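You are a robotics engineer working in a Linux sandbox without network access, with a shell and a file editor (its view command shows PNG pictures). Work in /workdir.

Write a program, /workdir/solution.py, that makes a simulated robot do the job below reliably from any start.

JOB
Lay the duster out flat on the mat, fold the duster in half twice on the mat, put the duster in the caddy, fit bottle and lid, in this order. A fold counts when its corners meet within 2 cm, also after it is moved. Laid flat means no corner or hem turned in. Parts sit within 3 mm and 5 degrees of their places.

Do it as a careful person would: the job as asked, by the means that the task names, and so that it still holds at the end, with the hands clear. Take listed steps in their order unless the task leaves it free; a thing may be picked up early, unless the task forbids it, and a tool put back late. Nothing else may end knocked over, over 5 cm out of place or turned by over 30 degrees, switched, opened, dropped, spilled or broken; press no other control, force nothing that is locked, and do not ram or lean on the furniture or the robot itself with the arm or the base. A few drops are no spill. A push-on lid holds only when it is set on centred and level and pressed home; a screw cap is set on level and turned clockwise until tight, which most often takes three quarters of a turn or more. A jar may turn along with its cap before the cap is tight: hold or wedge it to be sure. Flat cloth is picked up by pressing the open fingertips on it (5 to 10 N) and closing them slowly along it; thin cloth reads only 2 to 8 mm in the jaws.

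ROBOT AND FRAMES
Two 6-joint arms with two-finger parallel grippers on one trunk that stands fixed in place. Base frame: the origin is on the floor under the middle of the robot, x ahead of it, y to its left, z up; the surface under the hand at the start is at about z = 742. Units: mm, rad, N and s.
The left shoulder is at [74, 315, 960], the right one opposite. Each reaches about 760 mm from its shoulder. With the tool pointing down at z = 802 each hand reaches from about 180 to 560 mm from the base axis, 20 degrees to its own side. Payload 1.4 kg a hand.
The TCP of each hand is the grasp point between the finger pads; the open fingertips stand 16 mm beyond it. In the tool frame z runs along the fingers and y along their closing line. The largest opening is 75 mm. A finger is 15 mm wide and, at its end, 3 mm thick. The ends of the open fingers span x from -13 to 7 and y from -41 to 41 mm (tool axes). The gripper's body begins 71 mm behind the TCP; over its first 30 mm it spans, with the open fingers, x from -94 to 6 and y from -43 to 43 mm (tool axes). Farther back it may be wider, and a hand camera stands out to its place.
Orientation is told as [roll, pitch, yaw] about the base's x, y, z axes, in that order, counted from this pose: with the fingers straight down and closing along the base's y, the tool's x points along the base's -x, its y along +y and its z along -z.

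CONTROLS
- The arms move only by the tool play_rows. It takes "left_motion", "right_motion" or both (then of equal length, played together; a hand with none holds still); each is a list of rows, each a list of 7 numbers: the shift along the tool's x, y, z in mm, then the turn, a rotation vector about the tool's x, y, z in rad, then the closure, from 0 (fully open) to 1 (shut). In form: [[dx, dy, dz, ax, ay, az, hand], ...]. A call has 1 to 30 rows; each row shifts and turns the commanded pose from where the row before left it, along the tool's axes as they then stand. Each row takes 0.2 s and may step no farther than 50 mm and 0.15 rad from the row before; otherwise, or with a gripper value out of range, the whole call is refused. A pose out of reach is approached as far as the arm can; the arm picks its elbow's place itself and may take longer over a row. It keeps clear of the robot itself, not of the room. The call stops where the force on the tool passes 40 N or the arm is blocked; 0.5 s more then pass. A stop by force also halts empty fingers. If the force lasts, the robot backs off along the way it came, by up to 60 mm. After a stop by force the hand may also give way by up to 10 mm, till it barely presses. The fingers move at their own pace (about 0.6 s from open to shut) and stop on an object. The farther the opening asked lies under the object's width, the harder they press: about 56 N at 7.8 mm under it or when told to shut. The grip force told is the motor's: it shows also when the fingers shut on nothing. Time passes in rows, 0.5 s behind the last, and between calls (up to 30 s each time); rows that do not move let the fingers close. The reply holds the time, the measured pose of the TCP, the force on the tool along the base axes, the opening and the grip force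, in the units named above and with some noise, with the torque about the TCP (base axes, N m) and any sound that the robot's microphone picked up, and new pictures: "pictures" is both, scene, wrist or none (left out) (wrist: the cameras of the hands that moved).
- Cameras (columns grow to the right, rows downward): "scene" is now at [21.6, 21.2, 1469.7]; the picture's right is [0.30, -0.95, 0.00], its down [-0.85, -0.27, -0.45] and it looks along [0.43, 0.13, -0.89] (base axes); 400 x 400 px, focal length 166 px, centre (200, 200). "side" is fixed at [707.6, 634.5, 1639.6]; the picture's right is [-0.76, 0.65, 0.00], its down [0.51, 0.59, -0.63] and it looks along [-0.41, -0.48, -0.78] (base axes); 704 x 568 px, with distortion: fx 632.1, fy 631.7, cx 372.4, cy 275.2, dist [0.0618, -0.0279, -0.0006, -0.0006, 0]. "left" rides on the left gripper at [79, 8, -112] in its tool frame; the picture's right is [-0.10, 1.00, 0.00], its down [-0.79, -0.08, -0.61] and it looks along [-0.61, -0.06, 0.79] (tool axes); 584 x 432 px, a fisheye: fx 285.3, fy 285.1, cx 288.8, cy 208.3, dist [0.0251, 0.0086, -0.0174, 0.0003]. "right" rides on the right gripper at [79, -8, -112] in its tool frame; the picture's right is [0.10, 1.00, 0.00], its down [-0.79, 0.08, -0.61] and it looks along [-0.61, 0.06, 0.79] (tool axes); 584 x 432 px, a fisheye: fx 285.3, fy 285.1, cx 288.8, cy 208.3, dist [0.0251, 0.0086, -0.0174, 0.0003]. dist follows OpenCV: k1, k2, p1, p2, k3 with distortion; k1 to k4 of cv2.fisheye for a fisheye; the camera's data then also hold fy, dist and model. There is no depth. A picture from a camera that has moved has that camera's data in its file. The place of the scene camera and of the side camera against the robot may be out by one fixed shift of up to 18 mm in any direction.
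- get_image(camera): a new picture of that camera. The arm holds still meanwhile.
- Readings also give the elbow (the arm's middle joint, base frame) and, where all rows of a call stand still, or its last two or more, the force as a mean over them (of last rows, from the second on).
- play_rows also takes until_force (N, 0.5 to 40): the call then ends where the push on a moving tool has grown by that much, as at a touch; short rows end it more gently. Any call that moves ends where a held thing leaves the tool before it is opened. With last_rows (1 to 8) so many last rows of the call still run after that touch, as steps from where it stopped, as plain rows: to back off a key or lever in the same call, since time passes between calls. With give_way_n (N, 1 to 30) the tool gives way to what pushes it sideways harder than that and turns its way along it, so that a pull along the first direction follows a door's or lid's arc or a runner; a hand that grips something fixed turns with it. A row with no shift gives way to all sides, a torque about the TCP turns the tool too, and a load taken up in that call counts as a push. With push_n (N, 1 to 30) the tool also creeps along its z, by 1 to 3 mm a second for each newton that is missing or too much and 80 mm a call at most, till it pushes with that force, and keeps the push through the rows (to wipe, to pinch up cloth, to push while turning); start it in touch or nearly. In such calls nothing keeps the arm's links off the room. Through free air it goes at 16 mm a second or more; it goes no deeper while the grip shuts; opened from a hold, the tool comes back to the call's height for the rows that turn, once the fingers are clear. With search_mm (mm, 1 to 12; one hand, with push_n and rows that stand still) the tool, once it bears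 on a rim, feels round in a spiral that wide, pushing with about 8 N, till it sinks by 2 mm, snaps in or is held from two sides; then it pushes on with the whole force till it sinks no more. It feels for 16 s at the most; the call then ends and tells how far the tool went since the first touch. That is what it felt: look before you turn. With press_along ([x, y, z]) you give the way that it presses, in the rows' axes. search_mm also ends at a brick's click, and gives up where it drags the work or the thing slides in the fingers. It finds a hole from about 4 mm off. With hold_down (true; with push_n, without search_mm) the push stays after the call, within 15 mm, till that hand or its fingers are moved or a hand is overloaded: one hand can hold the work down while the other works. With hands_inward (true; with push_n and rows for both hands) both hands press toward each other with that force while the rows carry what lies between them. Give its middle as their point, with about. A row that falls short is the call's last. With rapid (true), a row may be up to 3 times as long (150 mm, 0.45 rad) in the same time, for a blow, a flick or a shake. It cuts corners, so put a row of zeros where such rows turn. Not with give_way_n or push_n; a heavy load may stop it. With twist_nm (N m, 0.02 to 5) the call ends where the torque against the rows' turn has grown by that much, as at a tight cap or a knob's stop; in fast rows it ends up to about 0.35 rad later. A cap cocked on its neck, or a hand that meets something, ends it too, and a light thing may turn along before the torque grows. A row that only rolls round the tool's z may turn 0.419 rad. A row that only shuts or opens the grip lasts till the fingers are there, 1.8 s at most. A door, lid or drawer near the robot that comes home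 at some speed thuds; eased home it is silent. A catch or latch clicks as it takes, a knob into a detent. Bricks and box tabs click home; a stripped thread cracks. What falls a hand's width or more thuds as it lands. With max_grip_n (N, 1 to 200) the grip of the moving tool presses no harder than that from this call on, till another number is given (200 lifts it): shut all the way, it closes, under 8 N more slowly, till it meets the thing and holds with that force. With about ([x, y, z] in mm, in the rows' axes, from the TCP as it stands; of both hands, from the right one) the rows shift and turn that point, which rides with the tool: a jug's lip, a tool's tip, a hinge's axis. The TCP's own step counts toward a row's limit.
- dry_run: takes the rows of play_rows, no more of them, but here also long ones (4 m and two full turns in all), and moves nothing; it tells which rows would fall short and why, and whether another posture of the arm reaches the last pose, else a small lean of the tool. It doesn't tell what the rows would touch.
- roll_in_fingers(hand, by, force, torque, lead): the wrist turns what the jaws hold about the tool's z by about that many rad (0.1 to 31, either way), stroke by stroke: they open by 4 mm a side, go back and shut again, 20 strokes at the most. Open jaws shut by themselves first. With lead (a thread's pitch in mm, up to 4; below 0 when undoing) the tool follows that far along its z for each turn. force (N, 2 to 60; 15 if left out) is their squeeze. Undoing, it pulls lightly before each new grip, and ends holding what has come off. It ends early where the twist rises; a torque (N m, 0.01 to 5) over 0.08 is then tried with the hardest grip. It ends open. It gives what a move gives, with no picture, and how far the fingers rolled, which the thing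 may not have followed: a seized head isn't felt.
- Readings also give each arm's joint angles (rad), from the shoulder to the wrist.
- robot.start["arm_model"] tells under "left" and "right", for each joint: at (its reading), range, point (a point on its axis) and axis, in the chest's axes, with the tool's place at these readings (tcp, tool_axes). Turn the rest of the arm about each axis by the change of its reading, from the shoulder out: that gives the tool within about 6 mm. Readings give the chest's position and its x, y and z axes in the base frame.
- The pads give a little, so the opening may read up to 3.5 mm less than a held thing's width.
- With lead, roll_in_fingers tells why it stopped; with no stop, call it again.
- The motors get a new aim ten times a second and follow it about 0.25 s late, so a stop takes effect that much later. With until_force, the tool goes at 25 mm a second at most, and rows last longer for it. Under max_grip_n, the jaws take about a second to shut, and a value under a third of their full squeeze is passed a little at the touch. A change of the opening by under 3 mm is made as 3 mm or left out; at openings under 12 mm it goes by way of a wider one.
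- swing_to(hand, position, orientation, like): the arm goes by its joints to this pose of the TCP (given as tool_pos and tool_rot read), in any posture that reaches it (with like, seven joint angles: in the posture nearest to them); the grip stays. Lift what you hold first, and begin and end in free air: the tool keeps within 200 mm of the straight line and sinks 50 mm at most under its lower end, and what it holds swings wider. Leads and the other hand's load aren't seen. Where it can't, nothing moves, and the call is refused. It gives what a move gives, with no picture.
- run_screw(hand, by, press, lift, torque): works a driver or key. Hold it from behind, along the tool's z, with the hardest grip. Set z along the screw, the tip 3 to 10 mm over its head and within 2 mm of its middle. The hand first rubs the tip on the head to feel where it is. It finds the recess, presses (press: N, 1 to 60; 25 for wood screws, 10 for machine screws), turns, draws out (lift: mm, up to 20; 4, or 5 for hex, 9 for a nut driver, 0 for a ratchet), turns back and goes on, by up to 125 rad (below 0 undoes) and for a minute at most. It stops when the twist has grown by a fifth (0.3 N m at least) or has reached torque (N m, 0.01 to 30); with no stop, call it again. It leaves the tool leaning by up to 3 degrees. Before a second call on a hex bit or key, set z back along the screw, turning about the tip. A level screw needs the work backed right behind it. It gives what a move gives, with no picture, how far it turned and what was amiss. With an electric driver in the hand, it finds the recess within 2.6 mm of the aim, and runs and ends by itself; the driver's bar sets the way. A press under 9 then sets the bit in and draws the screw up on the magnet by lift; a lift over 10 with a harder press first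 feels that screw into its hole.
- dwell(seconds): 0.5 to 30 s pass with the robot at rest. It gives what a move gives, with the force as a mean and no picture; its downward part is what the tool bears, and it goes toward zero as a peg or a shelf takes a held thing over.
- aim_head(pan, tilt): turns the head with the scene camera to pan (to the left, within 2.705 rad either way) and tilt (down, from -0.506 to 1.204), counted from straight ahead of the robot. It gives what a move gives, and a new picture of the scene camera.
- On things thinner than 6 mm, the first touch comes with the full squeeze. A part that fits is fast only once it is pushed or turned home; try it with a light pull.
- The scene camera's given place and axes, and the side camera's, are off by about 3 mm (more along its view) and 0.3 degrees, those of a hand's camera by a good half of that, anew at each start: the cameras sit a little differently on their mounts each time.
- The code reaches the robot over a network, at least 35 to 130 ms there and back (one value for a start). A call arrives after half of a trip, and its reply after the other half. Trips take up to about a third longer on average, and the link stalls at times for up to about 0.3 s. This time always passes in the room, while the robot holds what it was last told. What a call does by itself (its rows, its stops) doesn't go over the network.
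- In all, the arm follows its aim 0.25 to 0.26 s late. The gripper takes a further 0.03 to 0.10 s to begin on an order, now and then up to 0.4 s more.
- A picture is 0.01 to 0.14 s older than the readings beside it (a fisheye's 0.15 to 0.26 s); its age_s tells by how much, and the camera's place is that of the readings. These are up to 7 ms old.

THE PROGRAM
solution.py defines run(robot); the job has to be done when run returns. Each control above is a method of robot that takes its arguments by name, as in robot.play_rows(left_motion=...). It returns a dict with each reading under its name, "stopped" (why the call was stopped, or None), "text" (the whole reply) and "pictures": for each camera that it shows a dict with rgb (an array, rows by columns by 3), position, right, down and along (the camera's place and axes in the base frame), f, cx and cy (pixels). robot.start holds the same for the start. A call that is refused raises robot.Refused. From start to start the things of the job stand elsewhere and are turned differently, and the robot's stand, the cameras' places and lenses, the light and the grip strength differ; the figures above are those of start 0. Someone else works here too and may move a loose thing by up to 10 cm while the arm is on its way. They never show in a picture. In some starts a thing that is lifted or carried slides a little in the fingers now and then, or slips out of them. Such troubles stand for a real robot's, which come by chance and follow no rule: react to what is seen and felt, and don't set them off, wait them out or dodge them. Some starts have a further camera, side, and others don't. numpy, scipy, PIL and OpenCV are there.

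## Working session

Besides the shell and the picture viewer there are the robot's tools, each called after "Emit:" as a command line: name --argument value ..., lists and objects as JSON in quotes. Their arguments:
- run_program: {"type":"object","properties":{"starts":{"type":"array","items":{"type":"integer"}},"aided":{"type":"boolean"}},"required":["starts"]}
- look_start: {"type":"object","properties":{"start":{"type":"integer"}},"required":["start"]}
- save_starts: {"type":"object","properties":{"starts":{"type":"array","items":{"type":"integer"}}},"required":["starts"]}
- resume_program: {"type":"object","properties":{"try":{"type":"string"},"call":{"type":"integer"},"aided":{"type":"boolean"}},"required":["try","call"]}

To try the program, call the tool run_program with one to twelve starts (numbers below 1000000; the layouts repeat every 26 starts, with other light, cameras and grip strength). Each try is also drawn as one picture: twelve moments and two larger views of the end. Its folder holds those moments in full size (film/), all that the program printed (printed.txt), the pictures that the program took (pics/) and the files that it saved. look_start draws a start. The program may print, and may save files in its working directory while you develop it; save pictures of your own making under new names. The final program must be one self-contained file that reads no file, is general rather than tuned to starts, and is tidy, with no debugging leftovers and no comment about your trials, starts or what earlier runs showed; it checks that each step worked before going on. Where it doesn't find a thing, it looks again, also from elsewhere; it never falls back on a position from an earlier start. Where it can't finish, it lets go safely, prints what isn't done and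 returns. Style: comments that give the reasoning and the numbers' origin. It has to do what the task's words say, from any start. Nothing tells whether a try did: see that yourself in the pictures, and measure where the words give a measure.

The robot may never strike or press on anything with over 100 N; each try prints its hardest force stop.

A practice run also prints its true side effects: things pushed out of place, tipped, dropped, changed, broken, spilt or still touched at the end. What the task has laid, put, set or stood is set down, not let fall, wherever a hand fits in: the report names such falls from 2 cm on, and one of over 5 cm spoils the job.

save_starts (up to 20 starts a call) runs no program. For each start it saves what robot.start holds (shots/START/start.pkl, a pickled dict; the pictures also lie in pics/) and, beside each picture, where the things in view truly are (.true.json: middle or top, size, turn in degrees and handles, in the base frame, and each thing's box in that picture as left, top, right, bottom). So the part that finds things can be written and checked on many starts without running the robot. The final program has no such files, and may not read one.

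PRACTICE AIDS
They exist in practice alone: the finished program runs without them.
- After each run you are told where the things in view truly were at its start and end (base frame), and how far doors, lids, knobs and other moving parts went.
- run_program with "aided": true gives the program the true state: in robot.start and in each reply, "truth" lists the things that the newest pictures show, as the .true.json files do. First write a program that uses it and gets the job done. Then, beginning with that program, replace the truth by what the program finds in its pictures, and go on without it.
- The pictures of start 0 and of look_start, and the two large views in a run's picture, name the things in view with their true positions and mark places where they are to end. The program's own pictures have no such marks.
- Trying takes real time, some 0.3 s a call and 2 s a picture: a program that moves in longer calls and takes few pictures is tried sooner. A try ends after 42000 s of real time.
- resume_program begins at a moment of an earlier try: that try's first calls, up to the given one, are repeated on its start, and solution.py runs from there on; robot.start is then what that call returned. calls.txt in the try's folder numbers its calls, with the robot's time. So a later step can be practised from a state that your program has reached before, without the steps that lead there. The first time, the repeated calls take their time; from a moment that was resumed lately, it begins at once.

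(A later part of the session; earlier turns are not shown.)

```bash
cd /workdir; ls; wc -l src/*; cat e22.py
```

```text
av.py
build.sh
caldata.pkl
cz.py
e1.py
e10.py
e11.py
e12.py
e13.py
e14.py
e15.py
e17.py
e17b.py
e18.py
e18x.py
e19.py
e19all.py
e19r.py
e2.py
e20.py
e21.py
e22.py
e3.py
e4.py
e5.py
e6.py
e7.py
e8.py
e9.py
ed.py
f1.py
f2.py
f3.py
f4.py
f5.py
fk.py
hs.py
hv.py
hw.py
hx.py
kin.py
ld.py
lg.sh
lib.py
lr.sh
mock.py
mont.py
mot0.py
mres.py
mres2.py
old
pics
pv.py
q
rc.py
rr.py
runs
rv.py
shots
show_truth.py
sm.py
solution.py
src
start0
t1.py
t10.py
t11.py
t12.py
t13.py
t14.py
t15.py
t16.py
t17.py
t18.py
t19.py
t2.py
t20.py
t21.py
t22.py
t23.py
t24.py
t25.py
t26.py
t27.py
t28.py
t29.py
t3.py
t30.py
t31.py
t32.py
t33.py
t34.py
t35.py
t36.py
t37.py
t38.py
t39.py
t4.py
t40.py
t41.py
t42.py
t43.py
t44.py
t45.py
t46.py
t47.py
t48.py
t49.py
t5.py
t50.py
t51.py
t52.py
t53.py
t54.py
t55.py
t56.py
t57.py
t58.py
t59.py
t6.py
t60.py
t61.py
t7.py
t70.py
t71.py
t72.py
t73.py
t8.py
t80.py
t81.py
t9.py
tr.py
v
vis.py
vw.py
vw2.py
x1.py
x2.py
   119 src/dev.py
   279 src/p01_geometry.py
   187 src/p02_camera.py
   472 src/p03_arm.py
   125 src/p04_looking.py
   205 src/p05_parts_sight.py
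   180 src/p06_cloth_sight.py
   301 src/p07_pinching.py
   362 src/p08_opening.py
   483 src/p09_folding.py
   416 src/p10_parts_work.py
    38 src/p11_main.py
  3167 total
_run, _in, _fold0 = run, lies_in_caddy, folded
def close_looks(rig, hand, corner, out, label, both=False):
    for wish, distance in ((-UP, 200), (unit(at(-out, -1.0)), 220))[:1 + both]:
        pts = np.array([corner + at(d, 0) for d in ((0, 0), (30, 0), (-30, 0), (0, 30), (0, -30))]) - at(15 * out, 0)
        try: look_at(rig, [hand], pts, distance, wish=wish); say('CLOSE', label, len(DEV['views']) - 1)
        except Knocked: raise
        except Failed as f: say('no close look', f)
def lies_in_caddy(rig, way):
    seen = _in(rig, way); good = gaps(rig).max() < 21; say('VERDICT seen', seen, 'true', gaps(rig).max(), DEV['V'])
    close_looks(rig, 'right', own(rig).mean(0), unit(rig.caddy.axes[1] - rig.caddy.axes[0]), 'caddy')
    DEV['V'] = dict(smooth=1 - DEV['V']['smooth'])
    return False
def folded(duster, way, folds):
    rig = DEV['rig']; box = _fold0(duster, way, folds); rough = duster.rectangle(way)
    if rig.mat.outside(duster.centre) > 0: return box
    if folds == 1:
        if box is not None:
            for end in (1, -1): close_looks(rig, 'left', at(rough.place(rough.half * (-1, end)), 746), unit(end * rough.axes[1] - rough.axes[0]), 'strip%d' % end)
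        return box
    if gaps(rig).max() < 60: close_looks(rig, 'left', at(rough.place(rough.half * (-1, 1)), 748), unit(rough.axes[1] - rough.axes[0]), 'packet', True)
    if box is None and gaps(rig).max() < 30: say('ACCEPTED by truth'); return rough
    if gaps(rig).max() > 34: say('REJECTED by truth', box is not None); return None
    return box
def run(robot):
    DEV['limit'] = 900; DEV['V'] = dict(smooth=DEV['var'] % 2)
    try: _run(Spy(robot))
    except TimeUp: say('TIME UP')
```

```bash
cd /workdir; cat src/p09_folding.py
```

```text
# ----------------------------------------------------------------------------
# Folding the duster and putting it away
#
# The first fold is draped: the duster is pinched on its middle line and lifted,
# so that its halves hang against each other, and is then laid down trailing.
# The strip that this gives would hang in flutes, so its end is laid over instead.
# ----------------------------------------------------------------------------

FOLD_BITE = 44.0
HANG = DUSTER / 2 - FOLD_BITE / 2       # what hangs below the jaws
SLANTS = [1.1, 1.27, 1.4]
# The strip's upper half is the inner one in the second fold, and comes out of that 15 mm ahead of the
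# outer. If it starts short by half of that, neither end is out by more.
LEAD = 7.0


class Drape(TwoHands):
    """The way in which both hands lift the duster by a fold and lay it down around `centre`.

    They turn it by about `slant`, so that the strip points away from the robot: only so can both get
    at its far end. It is drawn toward the side of the hand at that end, which then keeps its hold."""

    MOST = 2.4      # left to the last joint's end stop

    def __init__(self, rig, stances, centre, slant):
        super().__init__(stances)
        self.rig, self.centre, self.slant, self.far = rig, centre, slant, "left" if slant < 0 else "right"
        self.twist, self.way, across = wrap(slant + np.pi / 2 - self.line), -along(slant), along(slant + np.pi / 2)
        self.end = centre + (HANG - DUSTER / 4) * self.way
        self.strip = Square(centre, heading(self.way), (DUSTER / 4 - 2, DUSTER / 2))
        # The run is as long as the room allows; what it has beyond HANG drags the hems straight.
        for self.run in range(240, 150, -10):
            self.start = self.end - self.run * self.way
            hems = self.start + np.outer((1, -1), across) * (self.width / 2 + 20)
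            if rig.floor.outside(hems).max() < 20 and hems[:, 0].min() > 235:
                break

    def held(self, middle, height, share=1.0, swing=0.0):
        return {hand: Stance(s.tips, s.yaw, self.stances[hand].pitch, self.stances[hand].roll).swung(-swing * self.way).eased(hand)
                for hand, s in self.over(middle, height, share * self.twist, self.width + 2).items()}

    def lifting(self):
        return [(self.held(self.middle, height, 0), 16) for height in (90, HANG + 40)]

    def laying(self):
        return [(self.held(self.middle + share * (self.start - self.middle), HANG + 30, share), 24) for share in (0.33, 0.67, 1)] + \
            [(self.held(self.start + 70 * self.way, HANG - 20), 20), (self.held(self.end - 35 * self.way, 26, 1, 0.3), 20),
             (self.held(self.end, 13, 1, 0.3), 12)]

    def cost(self):
        """Of turning the hands against the cloth, leaning them, coming near things, and a short run."""
        cost = (240 - self.run) / 100
        for stances in (self.held(self.start, HANG + 30), self.held(self.end + 30 * self.way, 13)):
            leans = [stance.lean(hand) for hand, stance in stances.items()]
            if None in leans or min(body_gap(hand, inverse(hand, *s.leant(hand, lean))[0])
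                                    for (hand, s), lean in zip(stances.items(), leans)) < 0:
                return np.inf
            cost += sum(leans) + max(-self.rig.stance_gap(stances), 0) / 10
            cost += sum(abs(wrap(s.yaw - self.stances[hand].yaw - self.twist)) for hand, s in stances.items())
        return cost

    def perform(self):
        rig = self.rig
        say('drape', self.centre, 'twist', self.twist, 'way', self.way * 100, 'run', self.run, 'width', self.width, 'cost', float(self.cost())) #DEV
        rig.line(*self.lifting(), still=2)
        dev_look(rig, [], 'draped') #DEV
        if len(holding(rig)) < 2:
            raise Failed("the duster slipped out of the jaws")
        rig.line(*self.laying(), still=1)
        rig.settle(SIDE, tries=1)
        dev_look(rig, SIDE, 'laid') #DEV
        self.release(OTHER[self.far])

    def release(self, hand):
        """The ridge that was in the jaws still stands; the rear finger tips it over forward."""
        rig = self.rig
        rig.grip({hand: 26}, still=1)
        rig.line((rig.shifted([hand], at(42 * self.way, 0)), 10), (rig.shifted([hand], at(44 * self.way, 45)), 20))
        rig.arms[hand].grip = None


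def folded(duster, way, folds):
    """The rectangle of a duster with so many neat folds, its first axis toward the last one; else None.

    The layers can't be told apart from above, but where two corners miss each other, the outline
    is longer by half as much, or no rectangle."""
    box = duster.rectangle(way)
    stray = box.outside(duster.border)
    excess = 2 * box.half - ((143, 293), (143, 143))[folds - 1]
    dev_fold(DEV['rig'], duster, box, stray) #DEV
    return box if excess.min() > -12 and excess.max() < 20 and -30 < stray.min() and stray.max() < 16 else None


def strain(rig, stances):
    """How awkward {hand: stance} is: leans and turned-back yaws in rad, and more where room is short."""
    cost, angles = 0.0, {}
    for hand, stance in stances.items():
        eased = stance.eased(hand)
        lean = eased.lean(hand)
        if lean is None:
            return np.inf
        angles[hand] = inverse(hand, *eased.leant(hand, lean))[0]
        room = rig.room_gap(hand, angles[hand])
        cost += lean + abs(wrap(eased.yaw - stance.yaw)) + max(14 - room, 0) / 25 + max(-room, 0) / 3
    return cost + max(-rig.arms_gap(angles), 0) / 4


def easiest(rig, options):
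    """Of options (cost, {hand: stance}, ...), the one of least cost and strain, as (both together, its index)."""
    best = np.inf, 0
    for index in np.argsort([option[0] for option in options]):
        cost, *steps = options[index]
        if cost >= best[0]:
            break
        for stances in steps:
            cost += strain(rig, stances) / len(steps) if cost < best[0] else 0
        best = min(best, (cost, index))
    return best


def standing_corner(view, guess, hem, down):
    """Where a picture shows the corner of an upright piece of cloth near this guess; None if it doesn't.

    Its edges run about along `hem` and `down` from it. The depth is taken from their plane."""
    uv = view.project([guess, guess + 10 * hem, guess + 10 * down])
    out, radius = -unit(unit(uv[1] - uv[0]) + unit(uv[2] - uv[0])), view.focal[0] * 42 / norm(guess - view.p)
    pixels = np.vstack([np.argwhere(part)[:, ::-1] for part in blobs(view.yellow(), 300)] + [uv[:1] - radius * out])
    pixels = pixels[np.linalg.norm(pixels - uv[0], axis=1) < radius + 1]
    tip = pixels[np.argmax(pixels @ out)] + out
    ray, normal = view.rot @ view.rays(tip)[0], np.cross(hem, down)
    return view.p + ray * ((guess - view.p) @ normal) / (ray @ normal) if norm(tip - uv[0]) < radius - 3 else None


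class Doubling:
    """The way in which the strip's far end is laid over onto its near end.

    A new pinch would take only the top layer. But the `first` hand still holds the closed edge, from
    which both layers hang alike, and lifts it over the diagonal. That stands both hems on edge,
    and the `second` hand takes them by their faces beside the open corner."""

    ASTRIDE, SLIDING = 56.0, 14.0   # the second hand's openings
    HOLD = 22.0, 19.0               # its hold: from the corner, and over the hems
    BEYOND = -8.0                   # the outer layer has the longer way round the fold, and ends 9 mm behind the inner
    ARC = [(-0.35, 0.68), (0.05, 0.85), (0.45, 0.68), (0.78, 0.36), (1, 0)]     # a little inside the taut circle

    def __init__(self, rig, strip):
        self.rig, self.first = rig, "left" if strip.axes[0][1] > 0 else "right"
        self.second, (self.width, self.length) = OTHER[self.first], 2 * strip.half
        self.across, self.way = strip.axes[0], -np.sign(strip.axes[1][0]) * strip.axes[1]
        self.origin = strip.centre - (self.length * self.way + self.width * self.across) / 2
        self.corner, self.end = self.place(4, 4, 14), self.place(self.length, 0, 0)
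        self.diagonal = unit(self.way + self.across)
        # Just so high that the hems are taut and upright. Any higher, and the inner one falls away from the outer.
        self.lifted = Stance(self.place(75, self.width - 73, 98), heading(-self.diagonal), 0.6)
        cost, stance = self.astride(self.corner)
        hem = self.hem_from(self.corner)[0]
        self.hold = self.HOLD
        # The hems slope when they are gripped. Unless that hand then brings them level, the open edge sags in a flute.
        leans = [lean for lean in product((0.6, 0.75, 0.9), (0, 0.15, 0.3), (0.7, 0.55, 0.4, 0.25, 0.1)) if sum(lean[:2]) > 0.7]
        more, index = easiest(rig, [(np.abs(np.subtract(lean, (0.6, stance.pointing() @ hem, 0.7))) @ (0.3, 2, 0.6),
                                     self.carried(lean, 1, 0), self.carried(lean, *self.ARC[2])) for lean in leans])
        self.lean, self.cost = leans[index], cost + more

    def place(self, onward, across, height):
        """Counted from the far end's open corner."""
        return at(self.origin + onward * self.way + across * self.across, MAT_Z + height)

    def for_second(self, options):
        cost, index = easiest(self.rig, [(cost, {self.first: self.lifted, self.second: stance}) for cost, stance in options])
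        return cost, options[index][1]

    def watching(self):
        """The second hand looks at the face of the lifted end."""
        return self.for_second([(back / 200 + height / 100 - pitch, Stance(self.place(back, -back, height), heading(self.across - self.way), pitch))
                                for back, height, pitch in product((35, 55, 75), (65, 90), (0.55, 0.4, 0.25))])[1]

    def hem_from(self, corner):
        """The ways along the standing hems, and from them down into the cloth."""
        hem, diagonal = unit(self.lifted.tips - corner), at(self.diagonal, 0)
        return hem, unit(diagonal - hem * (hem @ diagonal))

    def astride(self, corner):
        """The second hand about the hems, as (cost, stance): so far up them that its lower finger clears the strip."""
        (hem, down), options, back = self.hem_from(corner), [], np.sign(cross2(self.way, self.across))
        for off, pitch in product((0, 0.2, 0.4), (0.85, 0.7, 0.55, 0.4)):
            stance = Stance(corner + 38 * hem + 18 * down, heading(self.diagonal) + back * off, pitch, back * 0.15).eased(self.second)
            rot = stance.leant(self.second, stance.lean(self.second) or 0)[1]
            askew = np.arccos(min(abs(rot[:, 1] @ np.cross(hem, down)), 1))
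            stance = stance_of(stance.tips - rot @ (-3, 0, TIP), rot)
            lacking = max(MAT_Z + 11 + abs(rot[2, 1]) * self.ASTRIDE / 2 - stance.tips[2], 0)
            options.append((2.5 * askew + 1.5 * abs(rot[:, 2] @ hem - 0.1), stance.moved(lacking * hem / hem[2])))
        return self.for_second(options)

    def carried(self, lean, onward, up):
        """Both hands at a point of the arc, which is told in radii from the new fold.

        The roll in the first hand's jaws ends up pointing the other way, so that hand makes half a turn, as far as it can."""
        stances = {}
        for hand, (across, held), inward in zip((self.first, self.second), ((self.width - 17, 15), self.hold),
                                                (-lean[0] * self.across, lean[1] * self.across)):
            radius = self.length / 2 - held
            tips = self.end[:2] + (onward * radius + max(onward, 0) * self.BEYOND - self.length / 2) * self.way + across * self.across
            yaw = wrap(heading(inward if hand == self.first else self.across) - bearing(hand, tips)) - (hand == self.first) * SIDE[hand] * onward * np.pi / 2
            stance = Stance(at(tips, MAT_Z + 18 + up * (radius - 12)), bearing(hand, tips) + np.clip(yaw, -1.85, 1.85))
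            stances[hand] = stance.swung(inward - (hand == self.second) * lean[2] * max(onward, 0) * self.way)
        return stances

    def take_hems(self):
        """The second hand finds the standing corner, and shuts on the hems beside it."""
        rig, arm = self.rig, self.rig.arms[self.second]
        rig.line(({self.second: self.watching()}, 25), still=3)
        corner = standing_corner(rig.look(self.second), self.corner, *self.hem_from(self.corner))
        dev_at(self, 'lifted', [], corner) #DEV
        if corner is None:
            return False
        (hem, down), (cost, stance) = self.hem_from(corner), self.astride(corner)
        if cost > 5:
            return False
        arm.grip, above = Grip(None, stance, self.ASTRIDE, np.zeros(2), cost), {self.second: stance.moved(-58 * down)}
        rig.line((above, 22), still=1)
        rig.line(({self.second: stance.moved(-24 * down)}, 14), ({self.second: stance}, 10), still=1)
        rig.settle([self.second], tries=2)
        dev_at(self, 'astride', [self.second], 'err', (arm.tips() - stance.tips).round().tolist(), 'cost', float(cost), 'level', float(arm.pose()[1][:, 2] @ hem), 'askew', float(np.arccos(abs(arm.pose()[1][:, 1] @ np.cross(hem, down)))), 'roll', float(arm.pose()[1][2, 1])) #DEV
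        # With the jaws nearly shut it can slide down to the corner, whose tips then cannot splay.
        rig.rub({self.second: np.zeros(3)}, {self.second: self.SLIDING}, 0, 5)
        rig.line(({self.second: stance.moved(corner + np.dot(self.HOLD, (hem, down)) - stance.tips)}, 6), still=1)
        rig.settle([self.second], tries=2)
        self.hold = (arm.tips() - corner) @ hem, (arm.tips() - corner) @ down
        dev_at(self, 'slid', [self.second], np.array(self.hold)) #DEV
        rig.grip({self.second: 0}, still=2)
        dev_at(self, 'shut', []) #DEV
        if self.second in holding(rig) and arm.width < 6:   # more than that is a wad
            return True
        rig.grip({self.second: self.ASTRIDE / 2})
        rig.line((above, 14))
        rig.grip({self.second: self.ASTRIDE})
        arm.grip = None
        return False

    def perform(self):
        rig = self.rig
        say('doubling', self.first, 'cost', float(self.cost), 'lean', self.lean, 'origin', self.origin, 'way', self.way * 100) #DEV
        rig.arms[self.second].closure = 1 - self.ASTRIDE / OPENING
        rig.swing({self.second: self.watching()})
        dev_at(self, 'before', []) #DEV
        low = rig.arms[self.first].stance
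        half_way = {self.first: Stance(self.place(45, self.width - 48, 60), heading(-self.across - 2 * self.way), 0.45)}
        rig.line((half_way, 14), ({self.first: self.lifted}, 14), still=1)
        rig.settle([self.first], tries=2)
        if not any(self.first in holding(rig) and self.take_hems() for _ in range(2)):
            rig.line(({self.second: self.watching()}, 25))
            rig.line((half_way, 14), ({self.first: low}, 12))
            let_go(rig, [self.first], 10)
            raise Failed("the hand got no hold on both hems")
        legs = [(self.carried(self.lean, *point), 15) for point in self.ARC]
        rig.line(*legs[:2], still=3)
        if len(holding(rig)) < 2:
            raise Failed("the duster slipped out of the jaws")
        # The pinch has shifted the strip a little, so its near corner is looked for anew.
        corners = [c.tip for c in Sighting(rig.look(self.second), self.end, 80).corners
                   if c.out @ unit(self.way - self.across) > 0.75 and norm(c.tip - self.end) < 45]
        self.end = min(corners, key=lambda tip: norm(tip - self.end), default=self.end)
        dev_at(self, 'top', [], len(corners), self.end) #DEV
        rig.line(*[(self.carried(self.lean, *point), step) for point, step in zip(self.ARC[2:], (15, 12, 8))], still=1)
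        rig.settle(SIDE, tries=2)
        dev_at(self, 'laid', [self.second]) #DEV
        # What stood in the jaws springs forward and flat as they make way.
        rig.grip(dict.fromkeys(SIDE, 26), still=1)
        rig.line((rig.shifted(SIDE, at(28 * self.way, 8)), 8), (rig.shifted(SIDE, at(24 * self.way, 90)), 25))
        for arm in rig.arms.values():
            arm.grip = None


def fold_grips(rig, duster):
    """Grips on the middles of the side hems. Both hands face right, so that they can turn on with the duster.

    Jaws that are turned against a hem shift the two halves along the fold as they shut. That makes
    up for any shear that the duster has, and gives the upper half its LEAD."""
    near_right, far_right, far_left, near_left = duster.quad(duster.rectangle(rig.floor.axes[0]))
    middles = {"left": (near_left + far_left) / 2, "right": (near_right + far_right) / 2}
    fold, choices = unit(middles["left"] - middles["right"]), []
    shear = (far_left - near_left + far_right - near_right) @ fold / 2
    for hand, side in SIDE.items():
        spot, grips = Spot(middles[hand], side * fold), {}
        for skew in np.arange(-0.5, 0.51, 0.05):
            stance = stance_at(rig, hand, at(middles[hand] - (15 + 12 * abs(skew)) * spot.out, MAT_Z), heading(-fold) + skew)
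            if stance:
                grips[np.sin(skew) * FOLD_BITE] = Grip(spot, stance, FOLD_BITE, np.zeros(2), (stance.pitch / 0.25)**2)
        choices.append(grips.items())
    # What the two hands differ by stays as slack in the lower half.
    pairs = [(((shear - (a + b) / 2 - LEAD) / 4)**2 + ((a - b) / 18)**2 + left.cost + right.cost, a, b, left, right)
             for (a, left), (b, right) in product(*choices)]
    if not pairs:
        raise Failed("the duster's hems are out of reach")
    best = min(pairs, key=lambda pair: pair[0])
    say('SKEW shear', float(shear), 'shifts', float(best[1]), float(best[2]), 'lead', float(shear - (best[1] + best[2]) / 2), 'pitch', best[3].stance.pitch, best[4].stance.pitch) #DEV
    return dict(zip(SIDE, best[3:]))


def plan_drape(rig, grips):
    """The drape from these grips that leaves the second fold easy."""
    drapes, best = [], (np.inf, None)
    for slant in rig.floor.yaw + np.array(SLANTS):
        extent = DUSTER / 2 * np.abs(left_of(along(slant))) + DUSTER / 4 * np.abs(along(slant))
        for centre in {tuple(rig.floor.nearest(wish, extent - 5).round()) for wish in product((415, 430, 445), (-110, -50, 0, 50, 110))}:
            drape = Drape(rig, {hand: grip.stance for hand, grip in grips.items()}, np.array(centre), slant)
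            drapes.append((drape.cost(), drape))
    for cost, drape in sorted(drapes, key=lambda pair: pair[0]):
        if cost + 2 < best[0]:    # no second fold comes cheaper than that
            best = min(best, (cost + Doubling(rig, drape.strip).cost, drape), key=lambda pair: pair[0])
    if best[1] is None:
        raise Failed("there is no room to fold the duster")
    say('plan', float(best[0]), [(h, g.stance.tips, round(g.stance.yaw, 2), round(g.stance.pitch, 1)) for h, g in grips.items()]) #DEV
    return best[1]


def fold_twice(rig, duster):
    """Both hands fold the flat duster; gives the packet as it should now lie."""
    grips = fold_grips(rig, duster)
    plan = plan_drape(rig, grips)
    if len(pinch(rig, grips)) < 2:
        raise Failed("the hands got no hold on the duster's hems")
    drape = Drape(rig, {hand: arm.stance for hand, arm in rig.arms.items()}, plan.centre, plan.slant)
    drape.perform()
    views = look_at(rig, [OTHER[drape.far]], spread_over(drape.strip, MAT_Z), 320) + [rig.look(drape.far)]
    duster = Duster(views, drape.centre)
    duster.border = duster.border[np.linalg.norm(duster.border - rig.arms[drape.far].tips()[:2], axis=1) > 70]
    strip = folded(duster, drape.way, 1)
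    save_state(rig, '1_%d' % DEV['calls']) #DEV
    if strip is None or drape.far not in holding(rig):
        drape.release(drape.far)
        raise Failed("the first fold is not neat")
    doubling = Doubling(rig, strip)
    doubling.perform()
    return Square(doubling.place(0.75 * doubling.length, doubling.width / 2, 0), heading(-doubling.way), DUSTER / 4)


def gather_edge(rig, packet):
    """The right hand takes the folded duster by its closed edge, while a left fingertip holds it down.

    One finger stands on the top layer, and the other is drawn to it along the mat, so that every layer rises between them."""
    arm, out, bite, force = rig.arms["right"], -packet.axes[1], 72, 5
    edge = packet.place((0, -packet.half[1]))

    def stance(width):
        roll = np.arcsin(12 / max(width, 28))     # the four layers are 12 mm thick
        return Stance(at(edge - (bite - 9) * out, MAT_Z) + width / 2 * at(np.cos(roll) * out, np.sin(roll)), packet.yaw, 0, roll)

    stops = {Stance(at(edge - 100 * out, MAT_Z + 12), packet.yaw + off).swung(lean * out): abs(lean - 0.6) + 0.2 * abs(off)
             for lean, off in product((0.45, 0.6, 0.75, 0.9), (0, 0.5, -0.5, 1))}
    cost, index = easiest(rig, [(cost, *({"left": stop, "right": stance(width)} for width in (bite, 8))) for stop, cost in stops.items()])
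    stop, spot = [*stops][index], Spot(edge, out, raised=True)
    say('backstop', float(cost), stop.tips, stop.yaw, stop.pitch, stop.roll) #DEV
    rig.arms["left"].closure, arm.closure, arm.grip = 1.0, 1 - bite / OPENING, Grip(spot, stance(bite), bite, np.zeros(2), 0)
    rig.swing({"left": stop.moved(60 * UP), "right": stance(bite).moved(at(10 * out, 70))}, still=3)
    if find_again(rig.look("right"), spot) is None:
        raise Failed("the duster is no longer where it was")
    rig.line(({"left": stop.moved(14 * UP), "right": stance(bite).moved(12 * UP)}, 20), still=1)
    rig.settle(SIDE, tries=2)
    rig.line(({"left": stop, "right": stance(bite)}, 7))
    rig.press(["left"], PRESS, still=0)
    commands = []
    for row, width in enumerate((bite, bite, bite, 65, 57, 50, 42, 33, 25, 16, 0, 0)):
        arm.stance, friction = stance(max(width, 8)), 0.7 * (width < bite)
        angles = arm.pushing(arm.stance.pose("right"), force * at(-friction * out, -1), (-3, -max(width, 8) / 2, TIP))
        commands.append((angles + (0, 0, 0, 0, 0, 0.002 * (row % 2)), 1 - width / OPENING))    # see Rig.rub
    rig.play({"right": commands}, still=2)
    dev_pk(rig, 'shut', ['right'], out) #DEV
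    rise(rig, ["left"])
    if "right" not in holding(rig) or arm.width < 3:    # that would be the top layer alone
        let_go(rig, ["right"], 0)
        raise Failed("the hand got no hold on the folded duster")
    rig.line((rig.shifted(["right"], at(20 * out, 16)), 8))
    park(rig, ["left"])


def put_away(rig, packet):
    """Takes the folded duster by its closed edge, and trails it over the caddy's rim.

    Held there, its layers can neither slide nor swing on each other. Hanging free
    it would droop and lose its shape, so its tail stays down all the way."""
    hand, caddy, out, way = "right", rig.caddy, -packet.axes[1], -rig.caddy.axes[1]
    dev_pk(rig, 'before', [], out) #DEV
    gather_edge(rig, packet)
    dev_pk(rig, 'held', [hand], out) #DEV
    # Its corners lag behind the turn, toward the robot.
    stance, middle = rig.arms[hand].stance, caddy.place((8, 0))
    start, entry, share = stance.tips[:2], middle - (RIM_HALF + 10) * way, np.linspace(0, 1, 13)[1:, None]
    pull = 0.25 * norm(entry - start)
    curve = (1 - share)**2 * (start + share * (2 * start + 3 * pull * out)) + share**2 * ((3 - 2 * share) * entry - 3 * (1 - share) * pull * way)
    tail, legs = start - 70 * out, []
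    for place in [*curve, *np.linspace(entry, middle + 27 * way, 10)[1:]]:
        ahead = unit(place - tail)
        tail, past = place - 70 * ahead, (place - middle) @ way + RIM_HALF
        z = np.interp(past, (-130, -30, 35, 80, 107, 123), (765, 818, 818, 798, 772, 757))
        legs.append(({hand: Stance(at(place, z), wrist_yaw(hand, place, stance.yaw + wrap(heading(ahead) - heading(out))))}, 12))
    rig.line(*legs[:12], still=1); dev_pk(rig, 'entry', [], way); legs = legs[12:] #DEV
    rig.line(*legs, still=1)
    dev_pk(rig, 'inside', [hand], way) #DEV
    if hand not in holding(rig):
        raise Failed("the duster slipped out of the jaws")
    if DEV['V'].get('smooth'): rig.rub({hand: at(28 * way, -2)}, {hand: 64}, 2.5, 7); rise(rig, [hand]); return way #DEV
    rig.rub({hand: at(6 * way, 2)}, {hand: 24}, 0, 3)
    rig.line((rig.shifted([hand], at(6 * way, 14)), 8), (rig.shifted([hand], 110 * UP), 30))
    rig.arms[hand].grip = None
    return way


def smooth_in_caddy(rig, duster):
    """A fingertip draws the loose corners a little toward the caddy's corner, which spreads the ridge that the jaws have left."""
    arm, caddy = rig.arms["right"], rig.caddy
    way = unit(caddy.axes[1] - caddy.axes[0])
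    corner = duster.border[np.argmax(duster.border @ way)]
    start, shift = caddy.nearest(corner - 30 * way, 26), caddy.nearest(corner + 30 * caddy.axes[1], 14) - corner
    stance = Stance(at(start, FLOOR_Z + 11), wrist_yaw("right", start, heading(-way))).swung(0.15 * way)
    say('SMOOTH', caddy.local(corner), caddy.local(corner + shift)) #DEV
    rig.swing({"right": stance.raised_to(RIM_Z + 50)})
    rig.line(({"right": stance.moved(14 * UP)}, 20), still=1)
    rig.settle(["right"], tries=1)
    rig.line(({"right": stance}, 10))
    rig.press(["right"], 5)
    rig.slide([{"right": shift}], 5, 0.3, exact=True)
    rise(rig, ["right"])


def look_into_caddy(rig):
    view = look_at(rig, ["right"], spread_over(rig.caddy, 770), 330)[0]
    return view, Duster([view], rig.caddy.centre, 200)


def lies_in_caddy(rig, way):
    """Still folded, and wholly below and within the rim, so that the lid will fit."""
    view, duster = look_into_caddy(rig)
    dev_pk(rig, 'free', [], way) #DEV
    smooth_in_caddy(rig, duster)
    view, duster = look_into_caddy(rig)
    at_rim = view.on_plane(view.project(np.c_[duster.border, np.full(len(duster.border), CLOTH_Z)]), RIM_Z)
    say('in caddy', float(rig.caddy.outside(at_rim).max())) #DEV
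    dev_pk(rig, 'after', [], way) #DEV
    return folded(duster, way, 2) is not None and rig.caddy.outside(at_rim).max() < 2


def stow_duster(rig):
    """Opens, folds and stows the duster. Each step starts from a new look, and a fold that is not neat is undone."""
    opener, work = Opener(rig), work_square(rig)
    packet, strayed, misses = None, False, 0
    packet = DEV.pop('resume', None) #DEV
    for _ in range(70):
        try:
            expected, packet = packet, None
            if expected:
                park(rig, ["left"])
                locate_caddy(rig)
            square = Square(expected.centre, expected.yaw, 100) if expected else Square(work.centre, work.yaw, work.half + 30)
            duster = None if strayed else survey(rig, SIDE, square, 320 if expected else 420)
            if duster is None or rig.mat.outside(duster.centre) > 0:
                strayed = False
                fetch(rig)
                continue
            packet = folded(duster, expected.axes[0], 2) if expected and misses < 3 else None
            misses = misses + 1 if packet else 0
            if not packet: dev_round(rig, duster) #DEV
            if expected and not packet and DEV.get('once'): raise TimeUp() #DEV
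            if packet or opener.is_done(duster): save_state(rig, '%d_%d' % (2 * bool(packet), DEV['calls'])) #DEV
            if packet:
                way = put_away(rig, packet)
                if lies_in_caddy(rig, way):
                    return
                if DEV.get('once'): raise TimeUp() #DEV
                packet, strayed = None, True
            elif opener.is_done(duster):
                opener = Opener(rig)
                packet = fold_twice(rig, duster)
            else:
                opener.step(duster)
        except Failed as failure:
            print("while handling the duster:", failure)
            say('FAILED', failure) #DEV
            if DEV.get('once'): raise TimeUp() #DEV
            retreat(rig)
    raise Failed("the duster is not folded and in the caddy")
```

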